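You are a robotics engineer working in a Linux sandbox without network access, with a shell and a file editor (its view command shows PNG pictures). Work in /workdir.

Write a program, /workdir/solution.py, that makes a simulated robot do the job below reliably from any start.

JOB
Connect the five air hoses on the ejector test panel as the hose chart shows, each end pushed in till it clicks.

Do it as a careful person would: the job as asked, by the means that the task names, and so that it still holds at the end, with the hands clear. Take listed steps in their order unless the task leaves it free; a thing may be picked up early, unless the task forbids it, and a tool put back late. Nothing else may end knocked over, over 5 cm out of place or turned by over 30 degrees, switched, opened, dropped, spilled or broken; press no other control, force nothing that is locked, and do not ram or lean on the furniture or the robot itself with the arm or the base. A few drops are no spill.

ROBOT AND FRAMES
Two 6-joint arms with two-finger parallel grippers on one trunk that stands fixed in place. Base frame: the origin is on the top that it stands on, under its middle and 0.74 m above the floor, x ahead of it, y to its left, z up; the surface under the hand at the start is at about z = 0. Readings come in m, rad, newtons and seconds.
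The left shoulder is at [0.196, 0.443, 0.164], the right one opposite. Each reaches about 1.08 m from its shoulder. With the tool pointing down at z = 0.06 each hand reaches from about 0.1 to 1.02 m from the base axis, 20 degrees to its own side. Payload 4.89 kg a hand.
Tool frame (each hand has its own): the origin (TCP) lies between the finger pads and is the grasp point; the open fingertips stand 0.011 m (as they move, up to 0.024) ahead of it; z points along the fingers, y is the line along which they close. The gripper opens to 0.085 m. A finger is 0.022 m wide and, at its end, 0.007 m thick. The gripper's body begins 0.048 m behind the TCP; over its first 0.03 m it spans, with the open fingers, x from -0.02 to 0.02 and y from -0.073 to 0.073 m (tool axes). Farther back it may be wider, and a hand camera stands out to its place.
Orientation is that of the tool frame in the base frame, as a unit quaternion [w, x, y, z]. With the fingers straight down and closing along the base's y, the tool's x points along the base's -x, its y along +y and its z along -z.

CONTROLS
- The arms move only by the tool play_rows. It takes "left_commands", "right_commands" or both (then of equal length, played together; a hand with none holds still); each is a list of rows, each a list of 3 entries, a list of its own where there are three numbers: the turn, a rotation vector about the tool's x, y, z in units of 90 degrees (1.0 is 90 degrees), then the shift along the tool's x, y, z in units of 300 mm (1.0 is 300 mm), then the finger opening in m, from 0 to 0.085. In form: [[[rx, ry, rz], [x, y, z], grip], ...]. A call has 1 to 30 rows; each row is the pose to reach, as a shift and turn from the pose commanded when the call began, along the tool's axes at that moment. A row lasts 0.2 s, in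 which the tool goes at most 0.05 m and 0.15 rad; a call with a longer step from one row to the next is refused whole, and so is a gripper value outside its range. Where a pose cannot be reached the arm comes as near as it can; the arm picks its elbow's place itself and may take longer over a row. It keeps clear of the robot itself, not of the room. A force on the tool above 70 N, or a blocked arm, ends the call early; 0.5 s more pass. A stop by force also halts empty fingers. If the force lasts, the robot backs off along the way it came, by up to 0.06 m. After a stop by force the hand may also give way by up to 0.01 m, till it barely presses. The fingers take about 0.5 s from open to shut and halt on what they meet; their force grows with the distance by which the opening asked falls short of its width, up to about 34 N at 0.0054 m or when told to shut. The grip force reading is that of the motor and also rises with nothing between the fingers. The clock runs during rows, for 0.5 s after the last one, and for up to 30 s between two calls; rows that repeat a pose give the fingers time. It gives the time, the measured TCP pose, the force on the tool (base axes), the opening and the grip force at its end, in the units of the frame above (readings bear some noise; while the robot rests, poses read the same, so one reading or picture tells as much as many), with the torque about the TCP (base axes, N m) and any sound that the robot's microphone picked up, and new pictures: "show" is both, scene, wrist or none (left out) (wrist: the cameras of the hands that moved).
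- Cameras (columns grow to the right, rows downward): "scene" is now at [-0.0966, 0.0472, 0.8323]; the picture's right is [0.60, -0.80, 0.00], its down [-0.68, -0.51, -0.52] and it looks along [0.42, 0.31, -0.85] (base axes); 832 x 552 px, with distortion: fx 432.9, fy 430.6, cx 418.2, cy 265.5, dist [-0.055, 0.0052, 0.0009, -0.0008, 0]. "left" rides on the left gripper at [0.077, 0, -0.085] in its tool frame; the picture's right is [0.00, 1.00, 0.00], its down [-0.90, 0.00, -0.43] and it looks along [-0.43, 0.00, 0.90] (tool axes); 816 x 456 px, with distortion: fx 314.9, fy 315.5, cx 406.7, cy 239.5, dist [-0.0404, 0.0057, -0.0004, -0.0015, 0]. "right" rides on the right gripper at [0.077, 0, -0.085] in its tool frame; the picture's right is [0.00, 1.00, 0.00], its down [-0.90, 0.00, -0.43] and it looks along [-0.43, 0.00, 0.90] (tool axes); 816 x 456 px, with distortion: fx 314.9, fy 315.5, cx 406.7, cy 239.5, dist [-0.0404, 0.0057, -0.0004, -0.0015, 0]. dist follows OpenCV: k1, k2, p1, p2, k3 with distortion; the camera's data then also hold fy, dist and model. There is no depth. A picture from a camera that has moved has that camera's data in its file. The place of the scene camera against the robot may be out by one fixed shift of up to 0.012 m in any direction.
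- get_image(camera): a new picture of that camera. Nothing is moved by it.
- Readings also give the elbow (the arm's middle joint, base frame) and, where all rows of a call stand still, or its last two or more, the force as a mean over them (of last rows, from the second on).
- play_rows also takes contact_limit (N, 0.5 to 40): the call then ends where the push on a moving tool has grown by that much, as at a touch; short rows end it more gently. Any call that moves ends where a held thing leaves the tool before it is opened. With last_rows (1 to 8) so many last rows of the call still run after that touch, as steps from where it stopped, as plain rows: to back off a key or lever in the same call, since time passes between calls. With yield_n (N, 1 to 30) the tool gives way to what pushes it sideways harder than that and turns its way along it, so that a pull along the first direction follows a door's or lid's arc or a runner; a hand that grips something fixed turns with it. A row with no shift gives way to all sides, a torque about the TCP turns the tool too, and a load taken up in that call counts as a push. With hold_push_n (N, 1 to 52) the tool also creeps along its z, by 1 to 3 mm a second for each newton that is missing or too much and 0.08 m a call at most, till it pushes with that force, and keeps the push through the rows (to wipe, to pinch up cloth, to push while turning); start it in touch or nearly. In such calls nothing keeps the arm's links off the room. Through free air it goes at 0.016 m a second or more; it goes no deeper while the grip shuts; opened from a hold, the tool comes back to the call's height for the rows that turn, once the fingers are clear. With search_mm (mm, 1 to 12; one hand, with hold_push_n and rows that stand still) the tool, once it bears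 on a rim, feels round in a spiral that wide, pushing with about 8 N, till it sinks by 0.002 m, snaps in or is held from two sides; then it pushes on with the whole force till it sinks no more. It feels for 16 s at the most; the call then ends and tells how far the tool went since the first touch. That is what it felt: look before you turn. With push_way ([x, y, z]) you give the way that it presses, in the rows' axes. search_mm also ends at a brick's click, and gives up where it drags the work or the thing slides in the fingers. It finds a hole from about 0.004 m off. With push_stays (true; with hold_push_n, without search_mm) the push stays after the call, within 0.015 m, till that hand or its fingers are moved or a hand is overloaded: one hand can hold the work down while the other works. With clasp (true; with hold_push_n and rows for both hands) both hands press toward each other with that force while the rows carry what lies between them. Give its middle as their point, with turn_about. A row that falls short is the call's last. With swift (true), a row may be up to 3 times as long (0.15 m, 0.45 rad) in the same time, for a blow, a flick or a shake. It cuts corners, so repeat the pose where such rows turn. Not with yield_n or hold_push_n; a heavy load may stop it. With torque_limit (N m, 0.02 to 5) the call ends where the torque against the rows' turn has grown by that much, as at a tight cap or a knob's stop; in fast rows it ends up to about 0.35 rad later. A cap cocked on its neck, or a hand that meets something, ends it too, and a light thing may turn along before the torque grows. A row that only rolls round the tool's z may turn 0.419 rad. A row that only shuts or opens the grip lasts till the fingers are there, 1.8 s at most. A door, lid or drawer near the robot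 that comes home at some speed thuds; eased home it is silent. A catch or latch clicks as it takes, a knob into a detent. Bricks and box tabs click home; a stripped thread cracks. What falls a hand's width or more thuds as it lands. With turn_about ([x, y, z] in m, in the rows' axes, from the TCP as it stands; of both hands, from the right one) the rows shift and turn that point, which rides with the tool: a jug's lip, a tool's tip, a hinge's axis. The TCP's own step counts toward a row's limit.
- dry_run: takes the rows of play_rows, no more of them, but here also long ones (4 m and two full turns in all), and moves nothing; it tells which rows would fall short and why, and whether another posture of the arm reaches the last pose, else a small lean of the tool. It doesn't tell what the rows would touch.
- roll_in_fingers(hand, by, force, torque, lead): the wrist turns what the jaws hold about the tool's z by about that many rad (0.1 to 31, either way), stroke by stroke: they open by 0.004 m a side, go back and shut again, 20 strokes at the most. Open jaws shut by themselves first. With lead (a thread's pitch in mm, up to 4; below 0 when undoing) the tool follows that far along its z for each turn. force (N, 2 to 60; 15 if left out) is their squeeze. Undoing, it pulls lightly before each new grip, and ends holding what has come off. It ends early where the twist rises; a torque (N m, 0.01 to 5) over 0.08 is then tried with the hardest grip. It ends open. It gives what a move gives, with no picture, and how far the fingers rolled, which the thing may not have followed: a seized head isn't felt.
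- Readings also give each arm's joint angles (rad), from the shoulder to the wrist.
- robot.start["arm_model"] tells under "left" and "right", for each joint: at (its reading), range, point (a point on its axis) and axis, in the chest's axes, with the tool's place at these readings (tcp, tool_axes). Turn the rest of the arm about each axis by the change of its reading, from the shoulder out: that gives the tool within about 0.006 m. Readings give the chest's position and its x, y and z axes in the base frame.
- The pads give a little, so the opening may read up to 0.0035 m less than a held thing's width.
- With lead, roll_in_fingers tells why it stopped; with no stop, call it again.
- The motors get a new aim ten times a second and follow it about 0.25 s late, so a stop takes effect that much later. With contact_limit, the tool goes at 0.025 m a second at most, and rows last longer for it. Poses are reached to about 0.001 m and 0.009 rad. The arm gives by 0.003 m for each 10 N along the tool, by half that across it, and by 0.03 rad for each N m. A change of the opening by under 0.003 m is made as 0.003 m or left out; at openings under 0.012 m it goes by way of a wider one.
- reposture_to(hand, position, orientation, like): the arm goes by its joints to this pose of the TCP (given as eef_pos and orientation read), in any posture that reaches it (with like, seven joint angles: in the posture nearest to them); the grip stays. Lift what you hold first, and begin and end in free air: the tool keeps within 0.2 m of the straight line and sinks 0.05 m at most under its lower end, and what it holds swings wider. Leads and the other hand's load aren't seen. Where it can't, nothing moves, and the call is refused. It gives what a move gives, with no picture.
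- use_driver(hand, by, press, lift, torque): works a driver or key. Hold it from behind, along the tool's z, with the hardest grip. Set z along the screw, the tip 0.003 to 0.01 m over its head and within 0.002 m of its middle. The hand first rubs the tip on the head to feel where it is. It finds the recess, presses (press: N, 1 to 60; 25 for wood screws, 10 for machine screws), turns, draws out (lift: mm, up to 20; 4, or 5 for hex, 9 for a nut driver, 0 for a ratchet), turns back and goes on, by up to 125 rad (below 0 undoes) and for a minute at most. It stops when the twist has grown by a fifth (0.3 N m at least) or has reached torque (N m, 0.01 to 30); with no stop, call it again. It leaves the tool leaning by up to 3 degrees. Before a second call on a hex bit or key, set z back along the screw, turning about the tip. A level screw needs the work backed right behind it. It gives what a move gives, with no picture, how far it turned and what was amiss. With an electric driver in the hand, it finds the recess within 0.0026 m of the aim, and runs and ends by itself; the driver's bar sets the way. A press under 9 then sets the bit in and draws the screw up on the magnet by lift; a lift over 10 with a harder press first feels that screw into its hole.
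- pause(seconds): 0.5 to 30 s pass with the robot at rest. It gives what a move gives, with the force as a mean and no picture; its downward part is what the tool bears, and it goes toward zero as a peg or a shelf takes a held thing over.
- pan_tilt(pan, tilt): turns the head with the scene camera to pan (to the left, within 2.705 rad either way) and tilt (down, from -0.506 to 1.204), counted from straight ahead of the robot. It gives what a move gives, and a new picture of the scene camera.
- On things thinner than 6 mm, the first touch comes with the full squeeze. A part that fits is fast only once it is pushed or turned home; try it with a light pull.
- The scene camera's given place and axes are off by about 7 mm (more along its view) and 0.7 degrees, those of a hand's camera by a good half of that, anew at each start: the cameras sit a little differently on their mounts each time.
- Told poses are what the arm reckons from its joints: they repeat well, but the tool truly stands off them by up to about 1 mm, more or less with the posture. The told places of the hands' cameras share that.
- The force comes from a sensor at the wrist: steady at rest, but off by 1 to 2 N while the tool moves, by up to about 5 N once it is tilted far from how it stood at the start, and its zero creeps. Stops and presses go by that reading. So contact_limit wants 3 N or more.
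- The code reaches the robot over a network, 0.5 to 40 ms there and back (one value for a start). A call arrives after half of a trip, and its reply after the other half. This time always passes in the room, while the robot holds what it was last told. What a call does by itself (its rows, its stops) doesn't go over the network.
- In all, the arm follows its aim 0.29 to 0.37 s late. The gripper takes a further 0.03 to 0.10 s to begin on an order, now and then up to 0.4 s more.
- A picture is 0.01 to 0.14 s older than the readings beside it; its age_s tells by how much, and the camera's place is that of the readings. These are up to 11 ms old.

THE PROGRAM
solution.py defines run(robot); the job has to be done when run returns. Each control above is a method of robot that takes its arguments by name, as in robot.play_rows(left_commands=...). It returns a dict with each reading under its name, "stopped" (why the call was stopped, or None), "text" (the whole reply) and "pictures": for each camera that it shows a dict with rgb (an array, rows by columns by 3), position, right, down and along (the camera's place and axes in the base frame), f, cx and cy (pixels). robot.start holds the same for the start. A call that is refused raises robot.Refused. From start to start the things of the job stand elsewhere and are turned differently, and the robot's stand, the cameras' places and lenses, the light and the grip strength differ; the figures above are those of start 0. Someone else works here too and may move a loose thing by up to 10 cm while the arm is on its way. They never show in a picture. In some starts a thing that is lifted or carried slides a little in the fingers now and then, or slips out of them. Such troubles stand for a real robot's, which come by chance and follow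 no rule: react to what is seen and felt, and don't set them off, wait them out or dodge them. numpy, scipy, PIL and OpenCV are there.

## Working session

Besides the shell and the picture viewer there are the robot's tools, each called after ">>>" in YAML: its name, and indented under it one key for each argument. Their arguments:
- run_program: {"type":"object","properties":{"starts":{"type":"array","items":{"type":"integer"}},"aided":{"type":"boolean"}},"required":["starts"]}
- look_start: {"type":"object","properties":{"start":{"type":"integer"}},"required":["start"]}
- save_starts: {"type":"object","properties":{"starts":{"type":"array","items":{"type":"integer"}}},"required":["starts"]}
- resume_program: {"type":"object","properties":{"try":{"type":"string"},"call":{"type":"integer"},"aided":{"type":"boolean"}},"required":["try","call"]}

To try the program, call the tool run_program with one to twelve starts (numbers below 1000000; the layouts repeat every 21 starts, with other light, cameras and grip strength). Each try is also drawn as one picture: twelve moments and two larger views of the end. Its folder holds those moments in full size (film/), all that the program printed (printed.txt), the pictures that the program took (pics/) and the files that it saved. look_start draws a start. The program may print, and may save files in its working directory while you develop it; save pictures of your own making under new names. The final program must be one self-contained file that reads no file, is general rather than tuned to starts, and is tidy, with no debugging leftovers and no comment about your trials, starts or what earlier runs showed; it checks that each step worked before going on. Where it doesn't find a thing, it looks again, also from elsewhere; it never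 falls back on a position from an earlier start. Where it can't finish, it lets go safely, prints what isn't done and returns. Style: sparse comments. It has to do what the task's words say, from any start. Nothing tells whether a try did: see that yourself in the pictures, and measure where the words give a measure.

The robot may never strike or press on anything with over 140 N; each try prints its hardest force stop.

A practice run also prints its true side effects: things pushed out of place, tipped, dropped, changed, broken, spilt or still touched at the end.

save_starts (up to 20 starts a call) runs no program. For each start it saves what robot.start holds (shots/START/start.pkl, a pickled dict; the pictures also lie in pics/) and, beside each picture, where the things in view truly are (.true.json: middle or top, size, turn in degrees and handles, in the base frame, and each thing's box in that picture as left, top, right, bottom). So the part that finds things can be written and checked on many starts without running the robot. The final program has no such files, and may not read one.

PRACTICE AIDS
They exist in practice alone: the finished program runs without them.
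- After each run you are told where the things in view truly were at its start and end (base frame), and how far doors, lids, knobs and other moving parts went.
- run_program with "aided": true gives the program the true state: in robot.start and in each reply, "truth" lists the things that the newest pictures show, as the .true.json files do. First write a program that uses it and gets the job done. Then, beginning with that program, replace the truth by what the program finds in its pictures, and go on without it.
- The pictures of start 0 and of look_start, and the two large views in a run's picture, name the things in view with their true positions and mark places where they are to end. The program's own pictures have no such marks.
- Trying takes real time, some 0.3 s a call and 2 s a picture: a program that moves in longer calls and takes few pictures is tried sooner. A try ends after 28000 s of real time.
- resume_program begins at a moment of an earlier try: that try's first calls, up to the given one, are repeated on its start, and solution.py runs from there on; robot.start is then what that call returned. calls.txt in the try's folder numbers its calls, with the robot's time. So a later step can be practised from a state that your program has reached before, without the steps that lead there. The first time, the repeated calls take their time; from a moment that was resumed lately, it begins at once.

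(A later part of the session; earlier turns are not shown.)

```bash
cd /workdir; ls; ls src dev; cat src/a_geom.py
```

```text
dev
pics
runs
shots
solution.py
src
start0
dev:
base.py
cam.py
data.py
kin.py
m1.png
m2.png
m3.png
m_chart.png
m_l.png
m_r.png
m_w12.png
m_w4.png
mont.py
show.py
survey.py
t1.py
t2.py
t3.py
t4.py
t5.py
t6.py
t7.py
t8.py
t9.py

src:
a_geom.py
b_arm.py
c_view.py
d_find.py
e_plan.py
"""Connects the five air hoses of the ejector test panel, with the left arm and its camera."""
import collections
import functools
import itertools

import cv2
import numpy as np
from scipy import ndimage
from scipy.optimize import least_squares
from scipy.spatial import cKDTree
from scipy.spatial.transform import Rotation

UP = np.array([0.0, 0.0, 1.0])

# The panel's frame lies on the table under port P, x toward the chart.
PORTS = {
    "P": (0.0, 0.0, 0.060), "AIR": (0.023, 0.085, 0.0645),
    "1A": (-0.05, 0.024, 0.060), "LEFT OUT": (-0.025, 0.135, 0.054),
    "2A": (-0.05, -0.024, 0.060), "RIGHT OUT": (-0.025, -0.135, 0.054),
    "1B": (-0.1, 0.024, 0.060), "LEFT BACK": (-0.095, 0.135, 0.054),
    "2B": (-0.1, -0.024, 0.060), "RIGHT BACK": (-0.095, -0.135, 0.054),
}

# Places along a hose end, from its middle toward its tip.
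TIP, FRONT, CHAMFER, REAR, FERRULE = 0.018, 0.008, -0.016, -0.019, -0.025
SLEEVE_R, HOSE_R, HOSE_LENGTH, HOME_DEPTH = 0.0065, 0.003, 0.222, 0.009


def dot(a, b):
    return (a * b).sum(-1)


def norm(v):
    return np.linalg.norm(v, axis=-1)


def unit(v):
    v = np.asarray(v, float)
    return v / np.maximum(norm(v), 1e-12)[..., None]


def across(v, axis):
    return unit(v - axis * dot(v, axis)[..., None])


def heading(angle):
    return np.stack([np.cos(angle), np.sin(angle), np.zeros_like(angle)], -1)


def azimuth(v):
    return np.arctan2(v[..., 1], v[..., 0])


def wrap(angle):
    return (angle + np.pi) % (2 * np.pi) - np.pi


def rotation(vector):
    return Rotation.from_rotvec(vector).as_matrix()


def turn_between(R0, R1):
    return Rotation.from_matrix(R0.T @ R1).as_rotvec()


def axes(x, z):
    return np.stack([x, np.cross(z, x), z], -1)


def line(start, end, step=0.02, turn=0.1):
    """Poses from start (left out) to end."""
    (p0, R0), (p1, R1) = start, end
    d = turn_between(R0, R1)
    n = max(1, int(np.ceil(max(norm(p1 - p0) / step, norm(d) / turn))))
    return [(p0 + (p1 - p0) * k / n, R0 @ rotation(d * k / n)) for k in range(1, n + 1)]


def to_segment(points, a, b):
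    d = b - a
    t = np.clip(dot(points - a, d) / np.maximum(dot(d, d), 1e-12), 0, 1)
    return norm(points - a - d * t[..., None])


# ---------------------------------------------------------------- the left arm

BASE = np.array([0.06, 0.42, 0.164])
UPPER_ARM, FOREARM, WRIST_SIDE, WRIST, HAND = 0.425, 0.392, 0.134, 0.1, 0.2421
JOINT_LOW = np.array([-2.2, -0.85, 0.3, -1.05, 0.35, -3.0])
JOINT_HIGH = np.array([1.25, 1.7, 2.8, 4.65, 2.8, 3.0])
CAMERA_AT = np.array([0.077, 0.0, -0.085])
CAMERA_LEAN = 0.445
FINGERTIP, FINGER_HALF = 0.024, 0.011


def links(q):
    q = np.asarray(q, float)
    out, side = heading(-q[..., 0]), heading(-q[..., 0] - np.pi / 2)

    def lean(a):
        return out * np.sin(a)[..., None] + UP * np.cos(a)[..., None]

    elbow = BASE + UPPER_ARM * lean(q[..., 1])
    wrist1 = elbow + FOREARM * lean(q[..., 1] + q[..., 2])
    pitch = q[..., 1] + q[..., 2] - q[..., 3]
    u = lean(pitch + np.pi / 2)
    z = side * np.cos(q[..., 4:5]) - lean(pitch) * np.sin(q[..., 4:5])
    x = np.cross(z, u) * np.sin(q[..., 5:6]) - u * np.cos(q[..., 5:6])
    wrist2 = wrist1 + WRIST_SIDE * side
    return {"side": side, "u": u, "elbow": elbow, "wrist1": wrist1, "wrist2": wrist2,
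            "p": wrist2 + WRIST * u + HAND * z, "R": axes(x, z)}


def forward(q):
    parts = links(q)
    return parts["p"], parts["R"]


def inverse(p, R):
    """Joint angles for poses; NaN where a pose is out of reach."""
    x, z = R[..., 0], R[..., 2]
    w = p - HAND * z - BASE
    reach = norm(w[..., :2])
    with np.errstate(invalid="ignore", divide="ignore"):
        yaw = azimuth(w) + np.arcsin(WRIST_SIDE / reach)
        out, side = heading(yaw), heading(yaw - np.pi / 2)
        pitch = np.arctan2(-dot(z, out), -z[..., 2])
        u = out * np.cos(pitch)[..., None] - UP * np.sin(pitch)[..., None]
        v = w - WRIST * u
        bend = np.arccos((dot(v, out) ** 2 + v[..., 2] ** 2 - UPPER_ARM ** 2 - FOREARM ** 2)
                         / (2 * UPPER_ARM * FOREARM))
        lift = np.arctan2(dot(v, out), v[..., 2]) - np.arctan2(
            FOREARM * np.sin(bend), UPPER_ARM + FOREARM * np.cos(bend))
        q = np.stack([-yaw, lift, bend, wrap(lift + bend - pitch - 1.8) + 1.8,
                      np.arccos(np.clip(dot(z, side), -1, 1)),
                      np.arctan2(dot(x, np.cross(z, u)), -dot(x, u))], -1)
        good = ((q > JOINT_LOW) & (q < JOINT_HIGH)).all(-1) & (reach > 0.175)
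    return np.where(good[..., None], q, np.nan)


def hand_balls(opening):
    """Balls (x, y, z, radius) that cover the hand; the first twelve are the pads."""
    h = opening / 2
    tip = FINGERTIP - 0.013 * (max(opening - 0.02, 0) / 0.065) ** 2
    balls = [(x, s * (h + 0.0035), tip - z, 0.0037)
             for z in (0.003, 0.017, 0.033) for s in (-1, 1) for x in (-0.008, 0.008)]
    for s in (-1, 1):
        balls += [(0, s * (h + 0.01), tip - 0.028, 0.01), (0, s * (h + 0.014), tip - 0.046, 0.015),
                  (0, s * (h / 2 + 0.034), -0.04, 0.016), (0, s * 0.052, -0.06, 0.017),
                  (0, s * 0.05, -0.08, 0.016), (0, s * 0.014, -0.045, 0.021), (0, s * 0.02, -0.075, 0.026)]
    balls += [(0, 0, z, 0.041) for z in (-0.11, -0.14, -0.17)]
    balls += [(0.083, 0, -0.096, 0.021), (0.058, 0, -0.115, 0.014),
              (-0.05, 0, -0.1, 0.021), (-0.05, 0, -0.117, 0.021)]
    return np.array(balls)


def arm_balls(parts):
    side, u, z = parts["side"], parts["u"], parts["R"][..., 2]
    rods = [(parts["p"] - 0.2 * z, parts["p"] - 0.262 * z, 0.046, 3),
            (parts["wrist2"] - 0.025 * u, parts["wrist2"] + 0.06 * u, 0.046, 3),
            (parts["wrist1"] - 0.02 * side, parts["wrist1"] + 0.09 * side, 0.046, 3),
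            (parts["wrist1"], parts["elbow"], 0.046, 7),
            (parts["elbow"], parts["elbow"] + 0.15 * side, 0.066, 3)]
    centres = [a + (b - a) * t for a, b, _, n in rods for t in np.linspace(0, 1, n)]
    return np.stack(centres, -2), np.array([r for _, _, r, n in rods for _ in range(n)])


# ---------------------------------------------------------------- the room

# Boxes in the panel's frame: x from, x to, y from, y to, top.
PANEL_BOXES = [
    (-0.156, 0.053, -0.179, 0.179, 0.008), (-0.135, 0.02, -0.048, 0.048, 0.047),
    (-0.138, -0.01, 0.12, 0.15, 0.041), (-0.138, -0.01, -0.15, -0.12, 0.041),
    (-0.14, -0.125, 0.113, 0.157, 0.041), (-0.14, -0.125, -0.157, -0.113, 0.041),
    (0.003, 0.043, 0.065, 0.105, 0.052), (0.04, 0.075, 0.075, 0.095, 0.04),
]
TRAY_BOX = (-0.3, 0.08, -0.9, -0.495, 0.07)
LEFT_WALL, BACK_WALL = 0.396, 0.38
CHART_FOOT, CHART_HALF, CHART_TOP, CHART_LEAN = 0.172, 0.23, 0.268, 0.6


class Room:
    def __init__(self, origin, yaw=0.0):
        self.origin, self.yaw = np.asarray(origin, float), yaw
        self.R = rotation(UP * yaw)
        self.plugged = {}
        self.hoses = {}

    def place(self, local):
        return self.origin + np.asarray(local) @ self.R.T

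    def local(self, points):
        return (points - self.origin) @ self.R

    def port(self, name):
        return self.place(PORTS[name])

    def to_panel(self, points, plugs=True):
        v = self.local(points)
        x, y, z = v[..., 0], v[..., 1], v[..., 2]
        best = np.full(x.shape, 1.0)
        for x0, x1, y0, y1, top in PANEL_BOXES + [TRAY_BOX]:
            dx, dy = np.maximum(x0 - x, x - x1), np.maximum(y0 - y, y - y1)
            best = np.minimum(best, outside(dx, dy, z - top))
        for name, (px, py, top) in PORTS.items():
            r = np.hypot(x - px, y - py)
            best = np.minimum(best, outside(r - 0.0085, z - top))
            if plugs and name in self.plugged:
                best = np.minimum(best, outside(r - SLEEVE_R, z - top - 0.034))
        return best

    def to_walls(self, points):
        v = self.local(points)
        x, y, z = v[..., 0], v[..., 1], v[..., 2]
        face = (CHART_FOOT - x) * np.cos(CHART_LEAN) + z * np.sin(CHART_LEAN)
        chart = np.maximum(outside(face, np.abs(y) - CHART_HALF), z - CHART_TOP)
        mast = outside(np.hypot(points[..., 0] + 0.02, points[..., 1]) - 0.11, points[..., 2] - 0.95)
        return np.minimum.reduce([chart, mast, LEFT_WALL - y, BACK_WALL - x])

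    def clearance(self, q, opening):
        """Room to spare, beyond each part's margin, for each row of joint angles."""
        q = np.asarray(q, float)
        result = np.full(q.shape[:-1], -1.0)
        valid = ~np.isnan(q).any(-1)
        if not valid.any():
            return result
        parts = links(q[valid])
        hand = hand_balls(opening)
        arm, arm_radii = arm_balls(parts)
        centres = np.concatenate([parts["p"][:, None] + hand[:, :3] @ parts["R"].swapaxes(1, 2), arm], 1)
        radii = np.r_[hand[:, 3], arm_radii]
        margin = np.r_[np.full(12, 0.001), np.full(len(hand) - 12, 0.003), np.full(len(arm_radii), 0.01)]
        table = centres[..., 2] - self.origin[2] - radii
        table[:, :12] = np.where(table[:, :12] > 0.0008, 0.05, table[:, :12])
        spare = np.minimum(np.minimum(self.to_panel(centres), self.to_walls(centres) - 0.003) - radii, table)
        spare = (spare - margin).min(1)
        side, n = parts["side"][:, None], len(hand) + 9
        elbow, far, far_radii = parts["elbow"][:, None], centres[:, :n], radii[:n]
        own = np.minimum.reduce([
            to_segment(far, BASE * [1, 1, 0], BASE + 0.02 * UP) - 0.075,
            to_segment(far, BASE, BASE + 0.15 * side) - 0.065,
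            to_segment(far, BASE + 0.138 * side, elbow + 0.138 * side) - 0.052]) - far_radii
        fore = to_segment(centres[:, :len(hand)], elbow, parts["wrist1"][:, None]) - 0.045 - hand[:, 3]
        result[valid] = np.minimum.reduce([spare, own.min(1) - 0.022, fore.min(1) - 0.012])
        return result

    def to_hoses(self, points, hoses=None):
        cloud = np.concatenate([np.full((1, 3), 9.0), *(self.hoses.values() if hoses is None else hoses)])
        return np.minimum(cKDTree(cloud).query(points, distance_upper_bound=0.1)[0], 0.1) - HOSE_R

    def brushing(self, p, R, opening, hoses=None):
        """How far the hand would come into the margin around the hoses."""
        hand = hand_balls(opening)
        centres = p[..., None, :] + hand[:, :3] @ R.swapaxes(-1, -2)
        return np.maximum(hand[:, 3] + 0.004 - self.to_hoses(centres, hoses), 0).max(-1)

    def route(self, start, goal, opening, floor=0.0):
        """A free path in joint space, with the TCP above floor; None if there is none."""
        slack = min(0.0, *self.clearance(np.array([start, goal]), opening)) - 1e-4
        low = min(floor, forward(start)[0][2], forward(goal)[0][2]) - 0.01

        def free(a, b):
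            q = np.linspace(a, b, int(np.abs(b - a).max() / 0.04) + 2)
            p, R = forward(q)
            return (self.clearance(q, opening).min() >= slack and p[:, 2].min() >= low
                    and self.brushing(p, R, opening).max() <= touch)

        touch = self.brushing(*forward(np.array([start, goal])), opening).max() + 0.002
        if free(start, goal):
            return [start, goal]
        random = np.random.default_rng(0)
        for spread in np.linspace(0.1, 0.9, 300):
            vias = [start + (goal - start) * t + random.normal(0, spread, 6) * [0.6, 0.6, 0.6, 1, 0.6, 0.6]
                    for t in ([0.5] if random.random() < 0.5 else [0.2, 0.8])]
            path = [start] + [np.clip(v, JOINT_LOW, JOINT_HIGH) for v in vias] + [goal]
            if all(free(a, b) for a, b in zip(path, path[1:])):
                return path
        return None


def outside(*gaps):
    """Signed distance from a body, given the signed gaps to its perpendicular faces."""
    return np.sqrt(sum(np.maximum(g, 0) ** 2 for g in gaps)) + np.minimum(np.maximum.reduce(gaps), 0)


def camera_pose(eye, target, away, above=0.0):
    """The tool pose whose camera looks from eye at target, with the fingers toward away."""
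    along = unit(np.asarray(target, float) - eye)
    down = across(np.asarray(away, float), along)
    c, s = np.cos(CAMERA_LEAN - above), np.sin(CAMERA_LEAN - above)
    R = axes(-along * s - down * c, along * c - down * s)
    return eye - R @ CAMERA_AT, R
```

```bash
cd /workdir; cat src/b_arm.py src/c_view.py
```

```text
# ---------------------------------------------------------------- moving

class Arm:
    def __init__(self, robot, room):
        self.robot, self.room = robot, room
        self.reply = robot.start
        self.aim = self.pose
        self.grip = min(self.width, 0.085)
        self.mount = np.zeros(6)
        self.sounds = []

    @property
    def pose(self):
        w, x, y, z = self.reply["left_orientation"]
        return np.array(self.reply["left_eef_pos"]), Rotation.from_quat([x, y, z, w]).as_matrix()

    @property
    def joints(self):
        return np.delete(self.reply["left_joint angles"], 2)

    @property
    def width(self):
        return self.reply["left_grip_width"]

    @property
    def force(self):
        return np.array(self.reply.get("left_mean force", self.reply["left_contact_force"]))

    def listen(self, reply):
        self.reply = reply
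        self.sounds += [text for text in reply["text"].split("\n") if text.startswith("heard")]

    def play(self, poses, grip=None, hold=0, loaded=False, **options):
        """Runs through poses; False if the arm was stopped or fell short."""
        if grip is not None:
            self.grip = grip
        poses = list(poses) or [self.aim]
        poses += poses[-1:] * hold
        for first in range(0, len(poses), 30):
            part = poses[first:first + 30]
            p0, R0 = self.aim
            rows = [[(turn_between(R0, R) / (np.pi / 2)).tolist(), (R0.T @ (p - p0) / 0.3).tolist(), self.grip]
                    for p, R in part]
            self.listen(self.robot.play_rows(left_commands=rows, **options))
            self.aim = part[-1]
            p, R = self.pose
            astray = norm(p - self.aim[0]) > 0.004 or norm(turn_between(R, self.aim[1])) > 0.025
            if self.reply["stopped"] or (astray and not loaded):
                self.aim = self.pose
                return False
        return True

    def move(self, p, R=None, step=0.03, turn=0.1, **options):
        return self.play(line(self.aim, (p, self.aim[1] if R is None else R), step, turn), **options)

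    def settle(self, p, R):
        """Takes out what is left between the aim and the reached pose."""
        for _ in range(2):
            at, turned = self.pose
            if norm(at - p) < 0.0005 and norm(turn_between(turned, R)) < 0.007:
                break
            self.aim = self.pose
            self.move(p, R, hold=2)

    def travel(self, p, R, floor=0.0, speed=1.0, grip=None, hold=1):
        """Goes to a pose by a free path."""
        goal = inverse(p, R)
        for _ in range(3):
            opening = max(self.width, self.grip if grip is None else grip) if self.grip else self.width
            path = None if np.isnan(goal).any() else self.room.route(self.joints, goal, opening, floor)
            if path is None:
                return False
            q = np.concatenate([np.linspace(a, b, 200) for a, b in zip(path, path[1:])])
            at, turned = forward(q)
            cost = np.maximum.reduce([
                norm(np.diff(at, axis=0)) / 0.042, np.abs(np.diff(q, axis=0)).max(1) / 0.14,
                Rotation.from_matrix(turned[:-1].swapaxes(1, 2) @ turned[1:]).magnitude() / 0.125]) / speed
            total = np.r_[0, np.cumsum(cost)]
            picks = np.searchsorted(total, np.linspace(0, total[-1], int(total[-1]) + 2)[1:-1])
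            if self.play([(at[i], turned[i]) for i in picks] + [(p, R)], grip=grip, hold=hold):
                return True
        return False

    def wait(self, seconds):
        self.listen(self.robot.pause(seconds=seconds))

    def look(self):
        return View(self.robot.get_image(camera="left")["pictures"]["left"], self.mount, self.pose, self.width)


# ---------------------------------------------------------------- pictures

class View:
    def __init__(self, picture, mount, pose, opening):
        self.rgb, self.pose, self.opening = picture["rgb"], pose, opening
        self.told = (np.array(picture["position"], float), Rotation.from_matrix(
            np.array([picture["right"], picture["down"], picture["along"]], float).T).as_matrix())
        self.f = picture["f"]
        self.K = np.array([[self.f, 0, picture["cx"]], [0, picture["fy"], picture["cy"]], [0, 0, 1.0]])
        self.dist = np.array(picture["dist"], float)
        self.gray = cv2.GaussianBlur(self.rgb.astype(np.float32).mean(2), (0, 0), 0.6)
        self.masks = {}
        self.remount(mount)

    def remount(self, mount):
        p, R = self.told
        self.eye, self.R = p + R @ mount[:3], R @ rotation(mount[3:6])

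    def depth(self, points):
        return (points - self.eye) @ self.R[:, 2]

    def project(self, points):
        c = (points - self.eye) @ self.R
        z = np.maximum(c[..., 2], 1e-3)
        x, y = np.clip(c[..., 0] / z, -2, 2), np.clip(c[..., 1] / z, -2, 2)
        k1, k2, p1, p2, k3 = self.dist
        r2 = x * x + y * y
        radial = 1 + r2 * (k1 + r2 * (k2 + r2 * k3))
        u = x * radial + 2 * p1 * x * y + p2 * (r2 + 2 * x * x)
        v = y * radial + 2 * p2 * x * y + p1 * (r2 + 2 * y * y)
        return np.stack([self.K[0, 0] * u + self.K[0, 2], self.K[1, 1] * v + self.K[1, 2]], -1)

    def rays(self, pixels):
        flat = cv2.undistortPointsIter(np.asarray(pixels, float).reshape(-1, 1, 2), self.K, self.dist,
                                       None, None, (cv2.TERM_CRITERIA_COUNT, 20, 0)).reshape(-1, 2)
        return unit(np.c_[flat, np.ones(len(flat))] @ self.R.T)

    def hand(self):
        """The pixels that the hand covers."""
        p, R = self.pose
        balls = hand_balls(self.opening)
        shell = (balls[:, None, :3] + (1.15 * balls[:, None, 3:] + 0.001) * directions(40)) @ R.T + p
        covered = np.zeros(self.gray.shape, np.uint8)
        for side, first in ((-1, 12), (1, 19)):
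            pad = list(np.flatnonzero(balls[:12, 1] * side > 0))
            for group in (pad, pad[2:] + [first, first + 1], [first + 1, first + 2, first + 3]):
                outline = cv2.convexHull(self.project(shell[group].reshape(-1, 3)).astype(np.int32))
                cv2.fillConvexPoly(covered, outline, 1)
        return covered > 0

    def balanced(self):
        rgb = cv2.GaussianBlur(self.rgb.astype(np.float32), (0, 0), 0.6)
        lit = rgb[::4, ::4][self.gray[::4, ::4] > 0.8 * np.median(self.gray)] + 1
        return cv2.split(rgb / np.median(lit / lit.mean(1, keepdims=True), 0))

    def stain(self, colour):
        """A picture that is bright where this colour is."""
        r, g, b = self.balanced
        return (r + g) / 2 - b if colour == "yellow" else b - r if colour == "blue" else -self.gray

    def mask(self, colour):
        if colour not in self.masks:
            if colour == "black":
                matt = cv2.morphologyEx(self.gray, cv2.MORPH_OPEN, np.ones((3, 3)))
                around = cv2.morphologyEx(matt, cv2.MORPH_CLOSE, np.ones((55, 55)))
                found = (matt < 0.52 * np.minimum(around, 170)) & ~self.mask("blue") & ~self.mask("yellow")
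            else:
                found = self.stain(colour) > (2 * self.gray + 20) * (0.15 if colour == "yellow" else 0.23)
            gloss = np.ones((5, 5) if colour == "black" else (3, 3))
            found = cv2.morphologyEx((found & ~self.hand).astype(np.uint8), cv2.MORPH_CLOSE, gloss)
            self.masks[colour] = found > 0
        return self.masks[colour]

    def shows(self, colour, points):
        """1 where points have the colour, 0 where they have not, NaN where they are out of sight."""
        u, v = np.moveaxis(np.rint(self.project(points)).astype(int), -1, 0)
        rows, columns = self.gray.shape
        inside = (u >= 0) & (u < columns) & (v >= 0) & (v < rows) & (self.depth(points) > 0.02)
        u, v = u * inside, v * inside
        return np.where(inside & ~self.hand[v, u], self.mask(colour)[v, u], np.nan)


def sample(image, pixels, beyond=np.nan):
    return ndimage.map_coordinates(image, [pixels[..., 1], pixels[..., 0]], order=1, cval=beyond)


def circle(radius, n=16):
    return radius * heading(np.arange(n) * 2 * np.pi / n)


def directions(n):
    z = (2 * np.arange(n) + 1) / n - 1
    return heading(np.arange(n) * 2.39996) * np.sqrt(1 - z * z)[:, None] + UP * z[:, None]


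def port_contrast(view, centres):
    """How much each place looks like a dark bore in a bright ring."""
    ring = sample(view.gray, view.project(centres[..., None, :] + circle(0.0055, 8)), 0.0)
    bore = sample(view.gray, view.project(centres[..., None, :] + circle(0.0012, 3)), 255.0)
    low = np.sort(ring, -1)[..., 1]
    return np.clip((low - bore.mean(-1)) / (low + 20), 0, 0.4) / 0.4


def find_panel(view):
    """The room whose ports match the picture best, or None."""
    xs, ys = np.arange(0.12, 0.56, 0.001), np.arange(0.14, 0.72, 0.001)
    grid = np.stack(np.meshgrid(xs, ys, [0.0], indexing="ij"), -1)[:, :, 0]
    layers = {top: ndimage.gaussian_filter(ndimage.maximum_filter(port_contrast(view, grid + UP * top), 4), 1)
              for top in {p[2] for p in PORTS.values()}}
    best = (0.0, None)
    for yaw in np.arange(-0.3, 0.301, 0.0125):
        total = sum(ndimage.shift(layers[p[2]], -np.round((rotation(UP * yaw) @ p)[:2] / 0.001), order=0)
                    for p in PORTS.values())
        i, j = np.unravel_index(total.argmax(), total.shape)
        if total[i, j] > best[0]:
            best = (total[i, j], Room(grid[i, j], yaw))
    return best[1] if best[0] > 5 else None


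def find_bore(view, centre, reach):
    """The pixel of the bore within reach of centre, or None."""
    offsets = np.arange(-reach, reach + 1e-6, 0.0005)
    near = centre + np.stack(np.meshgrid(offsets, offsets, [0.0]), -1).reshape(-1, 3)
    contrast = port_contrast(view, near)
    if contrast.max() < 0.6:
        return None
    centre = near[contrast > 0.9 * contrast.max()].mean(0)
    radii, spokes = np.arange(0.001, 0.0056, 0.0001), circle(1.0, 24)
    for _ in range(3):
        profile = sample(view.gray, view.project(centre + spokes[:, None] * radii[:, None]))
        if np.isnan(profile).any():
            return None
        dark, bright = profile[:, :4].mean(), profile[:, -8:].mean(1, keepdims=True)
        edge = radii[0] + 0.0001 * np.clip(2.5 - 4 * (profile - dark) / np.maximum(bright - dark, 1), 0, 1).sum(1)
        shift = 2 * (spokes * edge[:, None]).mean(0)
        centre = centre + shift
    return view.project(centre) if np.std(edge - spokes @ shift) < 0.0003 else None


def calibrate(views, room):
    """Fits the camera's mount and the panel's place to the ports in all views."""
    x = np.r_[np.zeros(6), room.origin, room.yaw]
    for reach in (0.009, 0.003):
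        seen = [(view, name, find_bore(view, room.port(name), reach)) for view in views for name in PORTS]
        seen = [s for s in seen if s[2] is not None]
        if len(seen) < 20:
            return None

        def misfit(x):
            trial = Room(x[6:9], x[9])
            for view in views:
                view.remount(x[:6])
            errors = [view.project(trial.port(name)) - pixel for view, name, pixel in seen]
            return np.r_[np.concatenate(errors), x[:3] / 0.02, x[3:6] / 0.03]

        x = least_squares(misfit, x, loss="soft_l1", f_scale=0.4, x_scale=0.001).x
        error, room = np.median(np.abs(misfit(x))), Room(x[6:9], x[9])
    return (x[:6], room) if error < 0.8 else None
```

```bash
cd /workdir; cat src/d_find.py
```

```text
# ---------------------------------------------------------------- finding hoses

End = collections.namedtuple("End", "colour centre axis")
MIDDLE = (FRONT + REAR) / 2
PATCH = np.stack(np.meshgrid(*[np.arange(-0.036, 0.0361, 0.0015)] * 2), -1).reshape(-1, 2)
PATCH = PATCH[norm(PATCH) < 0.036]


def square_to(axis):
    u = across(np.eye(3)[np.abs(axis).argmin()], axis)
    return np.array([u, np.cross(axis, u)])


def blobs(view, colour):
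    """Rays to the thick spots of a colour, with the depth that each would have as a sleeve."""
    thickness = cv2.distanceTransform(view.mask(colour).astype(np.uint8), cv2.DIST_L2, 5)
    peaks = np.argwhere((thickness >= ndimage.maximum_filter(thickness, 9)) & (thickness > 3.8) & (thickness < 30))
    taken, found = np.zeros(thickness.shape, bool), []
    for v, u in sorted(peaks, key=lambda at: -thickness[at[0], at[1]]):
        if taken[v, u]:
            continue
        size = thickness[v, u]
        top, left = max(v - int(3.5 * size), 0), max(u - int(3.5 * size), 0)
        window = np.s_[top:v + int(3.5 * size) + 1, left:u + int(3.5 * size) + 1]
        labels = ndimage.label(thickness[window] > 0.72 * size, np.ones((3, 3)))[0]
        core = labels == labels[v - top, u - left]
        taken[window] |= core
        if core.sum() < 3 * size * size:
            row, column = ndimage.center_of_mass(core)
            found.append((view.rays([left + column, top + row])[0], view.f * SLEEVE_R / size))
    return found


@functools.cache
def stencils():
    """Parts of PATCH (sleeve, hose, around, ahead) for sleeves at 48 turns and 10 slants."""
    turn, slant = np.divmod(np.arange(480), 10)
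    way = heading(turn * np.pi / 24)[:, :2]
    along, aside = way @ PATCH.T, (way[:, ::-1] * [1, -1]) @ PATCH.T
    short, steep = np.cos(slant * np.pi / 18)[:, None], np.sin(slant * np.pi / 18)[:, None]

    def rod(start, stop, radius):
        bulge = steep * np.sqrt(np.maximum(radius ** 2 - aside ** 2, 0))
        return ((np.abs(aside) < radius) & (along > (start - MIDDLE) * short - bulge)
                & (along < (stop - MIDDLE) * short + bulge))

    body = rod(REAR - 0.002, FRONT + 0.002, 0.0082)
    return np.array([rod(REAR + 0.002, FRONT - 0.001, 0.0056), rod(FERRULE - 0.012, FERRULE - 0.002, 0.0025),
                     rod(REAR - 0.005, TIP + 0.003, 0.0125) & ~body & ~rod(-0.06, REAR, 0.0055),
                     rod(FRONT, TIP + 0.012, 0.003) & ~body], np.float32)


def likeness(view, colour, middle, trial_axes):
    """For each axis, how much the picture looks like a sleeve there; NaN if it is out of sight."""
    ray = unit(middle - view.eye)
    plane, parts = square_to(ray), stencils()
    shown = view.shows(colour, middle + PATCH @ plane).astype(np.float32)
    seen = parts @ np.isfinite(shown).astype(np.float32)
    score = np.array([0.8, 0.2, -1.2, -0.2]) @ (parts @ np.nan_to_num(shown) / np.maximum(seen, 3))
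    score[seen[0] < 0.6 * parts[0].sum(1)] = np.nan
    turn = np.rint(azimuth(trial_axes @ plane.T) * 24 / np.pi) % 48
    slant = np.rint(np.arcsin(np.minimum(np.abs(trial_axes @ ray), 1)) * 18 / np.pi)
    return score[(10 * turn + slant).astype(int)]


def outline(view, centre, axis):
    """Points of a sleeve (along, across, across) on its outline in the picture, with their normals."""
    ring = circle(1.0, 32)[:, :2]
    body = np.concatenate([np.c_[np.full(32, s), ring * r] for s, r in (
        (FRONT, SLEEVE_R - 0.0006), (FRONT - 0.0006, SLEEVE_R), (CHAMFER, SLEEVE_R), (REAR, 0.0048))])
    frame = np.vstack([axis, square_to(axis)])
    pixels = view.project(centre + body @ frame)
    hull = cv2.convexHull(pixels.astype(np.float32), returnPoints=False)[:, 0]
    edges = np.roll(pixels[hull], -1, 0) - pixels[hull]
    run = np.r_[0, np.cumsum(norm(edges))]
    spots = np.arange(0, run[-1], max(run[-1] / 70, 1.0))
    k = np.searchsorted(run, spots, "right") - 1
    t = ((spots - run[k]) / norm(edges)[k])[:, None]
    points = body[hull[k]] * (1 - t) + body[np.roll(hull, -1)[k]] * t
    normals = unit(edges[k][:, ::-1] * [1, -1])
    at = view.project(centre + points @ frame)
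    normals *= np.sign(dot(normals, at - pixels.mean(0)))[:, None]
    scale = view.f / view.depth(centre)
    tip, front, rear, tail = view.project(centre + np.outer([TIP, FRONT, REAR, FERRULE - 0.01], axis))
    clear = (to_segment(at, tip, front) > 0.0034 * scale) & (to_segment(at, rear, tail) > 0.005 * scale)
    return points[clear] @ frame, normals[clear]


def fit_end(views, end):
    """Fits a sleeve's outline to the pictures; also gives the share of it that each one confirms."""
    centre, axis = end.centre, end.axis
    stains = [view.stain(end.colour) for view in views]
    for reach in (0.003, 0.002, 0.0015, 0.001, 0.001):
        tilts, slopes, errors, weights, owners = square_to(axis), [], [], [], []
        for index, (view, stain) in enumerate(zip(views, stains)):
            points, normals = outline(view, centre, axis)
            seen = ~np.isnan(view.shows(end.colour, centre + points))
            points, normals = points[seen], normals[seen]
            pixels, scale = view.project(centre + points), view.f / view.depth(centre)
            steps = np.linspace(-1, 1, 31) * max(reach * scale, 2.0)
            probes = pixels[:, None] + normals[:, None] * steps[:, None]
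            drop = np.nan_to_num(sample(stain, probes - 0.6 * normals[:, None])
                                 - sample(stain, probes + 0.6 * normals[:, None]))
            peak = drop.max(1, initial=0)
            top = np.maximum(drop - 0.75 * peak[:, None], 0) + 1e-9
            moves = [np.broadcast_to(e, points.shape) for e in np.eye(3)] + [np.cross(t, points) for t in tilts]
            shifts = [dot(view.project(centre + points + 1e-4 * m) - pixels, normals) / 1e-4 for m in moves]
            slopes.append(np.stack(shifts + [np.full(len(points), k == index) for k in range(len(views))], -1))
            errors.append(top @ steps / top.sum(1))
            weights.append(np.clip(peak / 8 - 0.5, 0, 1))
            owners.append(np.full(len(points), index))
        J, e, w, owners = (np.concatenate(v) for v in (slopes, errors, weights, owners))
        # The unknowns: a shift, a tilt, and how far each picture's blur swells the outline.
        prior = np.diag(np.r_[np.full(3, 1e5), np.full(2, 10.0), np.full(len(views), 1.0)])
        x = np.zeros(len(prior))
        for softness in (3.0, 1.5, 0.8, 0.5, 0.5):
            robust = w / (1 + ((e - J @ x) / softness) ** 2) ** 2
            x = np.linalg.solve((J.T * robust) @ J + prior, (J.T * robust) @ e)
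        centre, axis = centre + x[:3], rotation(x[3:5] @ tilts) @ axis
    agrees = (np.abs(e - J @ x) < 0.6) & (w > 0.5) & (np.abs(x[5 + owners]) < 1.3)
    return End(end.colour, centre, axis), [agrees[owners == i].sum() / max((owners == i).sum(), 25)
                                           for i in range(len(views))]


def judge(views, end):
    middle = end.centre + MIDDLE * end.axis
    return np.array([likeness(view, end.colour, middle, end.axis[None])[0] for view in views])


def has_metal(view, end):
    """Whether the ferrule or the stem shows bright beside a black sleeve."""
    def gray(places):
        points = end.centre + np.outer(places, end.axis)[:, None] + circle(0.0015, 5)[:, :2] @ square_to(end.axis)
        return sample(view.gray, view.project(points), 0.0)

    dark = np.median(gray(np.linspace(CHAMFER, FRONT, 9)))
    return max(gray([-0.021, -0.023]).max(), gray([0.012, 0.015]).max()) > 1.5 * dark + 35


def guess_sleeves(views, colour, room):
    """Places, best first, where a thick spot in one view meets the same colour in the others."""
    guesses, disc = [], PATCH[norm(PATCH) < 0.0065]
    for view in views:
        for ray, depth in blobs(view, colour):
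            points = view.eye + np.outer(np.arange(0.65 * depth, 1.7 * depth, 0.002) / (ray @ view.R[:, 2]), ray)
            possible = ((points[:, 2] > 0.001) & (points[:, 2] < 0.25) & (room.to_panel(points, plugs=False) > 0.002)
                        & (room.to_walls(points) > -0.03) & (norm((points - BASE)[:, :2]) > 0.075))
            support = np.zeros(len(points))
            for other in views:
                toward = unit(points[len(points) // 2] - other.eye)
                if toward @ ray < 0.99 and possible.any():
                    support += np.nan_to_num(other.shows(colour, points[:, None] + disc @ square_to(toward))).mean(1)
            smooth = ndimage.gaussian_filter1d(support, 1.5) * possible
            peaks = np.flatnonzero((smooth >= ndimage.maximum_filter1d(smooth, 15)) & (support > 0.65) & possible)
            guesses += [(smooth[k], points[k]) for k in peaks]
    return [place for _, place in sorted(guesses, key=lambda guess: -guess[0])]


def find_ends(views, colour, room):
    """The hose ends that at least two of the views show."""
    trial_axes, tried, ends = directions(400), [], []
    for middle in guess_sleeves(views, colour, room):
        if any(norm(middle - e.centre) < 0.016 for e in ends) or any(norm(middle - m) < 0.003 for m in tried):
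            continue
        tried.append(middle)
        scores = np.array([likeness(view, colour, middle, trial_axes) for view in views])
        best = np.maximum(np.nan_to_num(scores) - 0.25, 0).sum(0).argmax()
        witnesses = [view for view, score in zip(views, scores[:, best]) if score > 0.35]
        if len(witnesses) < 2:
            continue
        end, shares = fit_end(witnesses, End(colour, middle - MIDDLE * trial_axes[best], trial_axes[best]))
        scores = judge(views, end)
        flipped = End(colour, end.centre + 2 * MIDDLE * end.axis, -end.axis)
        if np.nansum(judge(witnesses, flipped)) > np.nansum(judge(witnesses, end)):
            end, shares = fit_end(witnesses, flipped)
            scores = judge(views, end)
        if (sorted(shares)[-2] > 0.65 and (scores > 0.6).sum() >= max(2, (scores < 0.2).sum())
                and all(norm(end.centre - e.centre) > 0.011 for e in ends)
                and room.to_panel(end.centre, plugs=False) > 0.004
                and (colour != "black" or sum(has_metal(view, end) for view in witnesses) >= 2)):
            ends.append(end)
    return ends


def arch(one, other, n=24):
    """The line that a hose would take between two ends."""
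    a, b = one.centre + FERRULE * one.axis, other.centre + FERRULE * other.axis
    t = np.linspace(0, 1, 200)[:, None]
    for pull in np.arange(0.03, 0.2, 0.005):
        curve = ((1 - t) ** 3 * a + 3 * t * (1 - t) ** 2 * (a - pull * one.axis)
                 + 3 * t * t * (1 - t) * (b - pull * other.axis) + t ** 3 * b)
        run = np.r_[0, np.cumsum(norm(np.diff(curve, axis=0)))]
        if run[-1] > HOSE_LENGTH:
            break
    return curve[np.searchsorted(run, np.linspace(0, 0.999 * run[-1], n))]


def trace(views, one, other):
    """Follows the hose between two ends; gives its line and how much of that the pictures confirm."""
    first = arch(one, other)
    gaps = [ndimage.gaussian_filter(ndimage.distance_transform_edt(~view.mask(one.colour)), 1) for view in views]
    step, n = HOSE_LENGTH / (len(first) - 1), len(first)

    def misfit(x, reach):
        nodes = np.vstack([first[0], x.reshape(-1, 3), first[-1]])
        padded = np.vstack([nodes[0] + step * one.axis, nodes, nodes[-1] + step * other.axis])
        off = [np.nan_to_num(sample(gap, view.project(nodes)) * view.depth(nodes) / view.f) * sight
               for view, gap, sight in zip(views, gaps, in_sight)]
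        return np.r_[reach * np.tanh(np.concatenate(off) / reach), 0.7 * np.diff(padded, 2, axis=0).ravel(),
                     2 * (norm(np.diff(nodes, axis=0)) - step)]

    nodes = first
    for reach in (0.04, 0.015, 0.005):
        in_sight = [np.isfinite(view.shows(one.colour, nodes)) for view in views]
        x = least_squares(misfit, nodes[1:-1].ravel(), args=(reach,), diff_step=1e-4, max_nfev=12).x
        nodes = np.vstack([first[0], x.reshape(-1, 3), first[-1]])
    off = np.array([np.where(np.isfinite(view.shows(one.colour, nodes)), sample(gap, view.project(nodes)), np.nan)
                    for view, gap in zip(views, gaps)])
    fine = np.stack([np.interp(np.linspace(0, n - 1, 3 * n), np.arange(n), v) for v in nodes.T], -1)
    return fine, (off < 2.5).sum() / max(np.isfinite(off).sum(), n)


def lying_hoses(views, room):
    """Points of the table that hoses cover."""
    grid = np.stack(np.meshgrid(np.arange(-0.38, 0.36, 0.002), np.arange(-0.49, 0.4, 0.002), [0.004]), -1)
    points = room.place(grid.reshape(-1, 3))
    points = points[(room.to_panel(points) > 0) & (room.to_walls(points) > 0)]
    covered = np.zeros(len(points), bool)
    for colour in ("yellow", "blue", "black"):
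        shown = np.array([view.shows(colour, points) for view in views])
        covered |= (shown == 1).sum(0) >= np.maximum(2, 2 * (shown == 0).sum(0) + 1)
    return points[covered]
```

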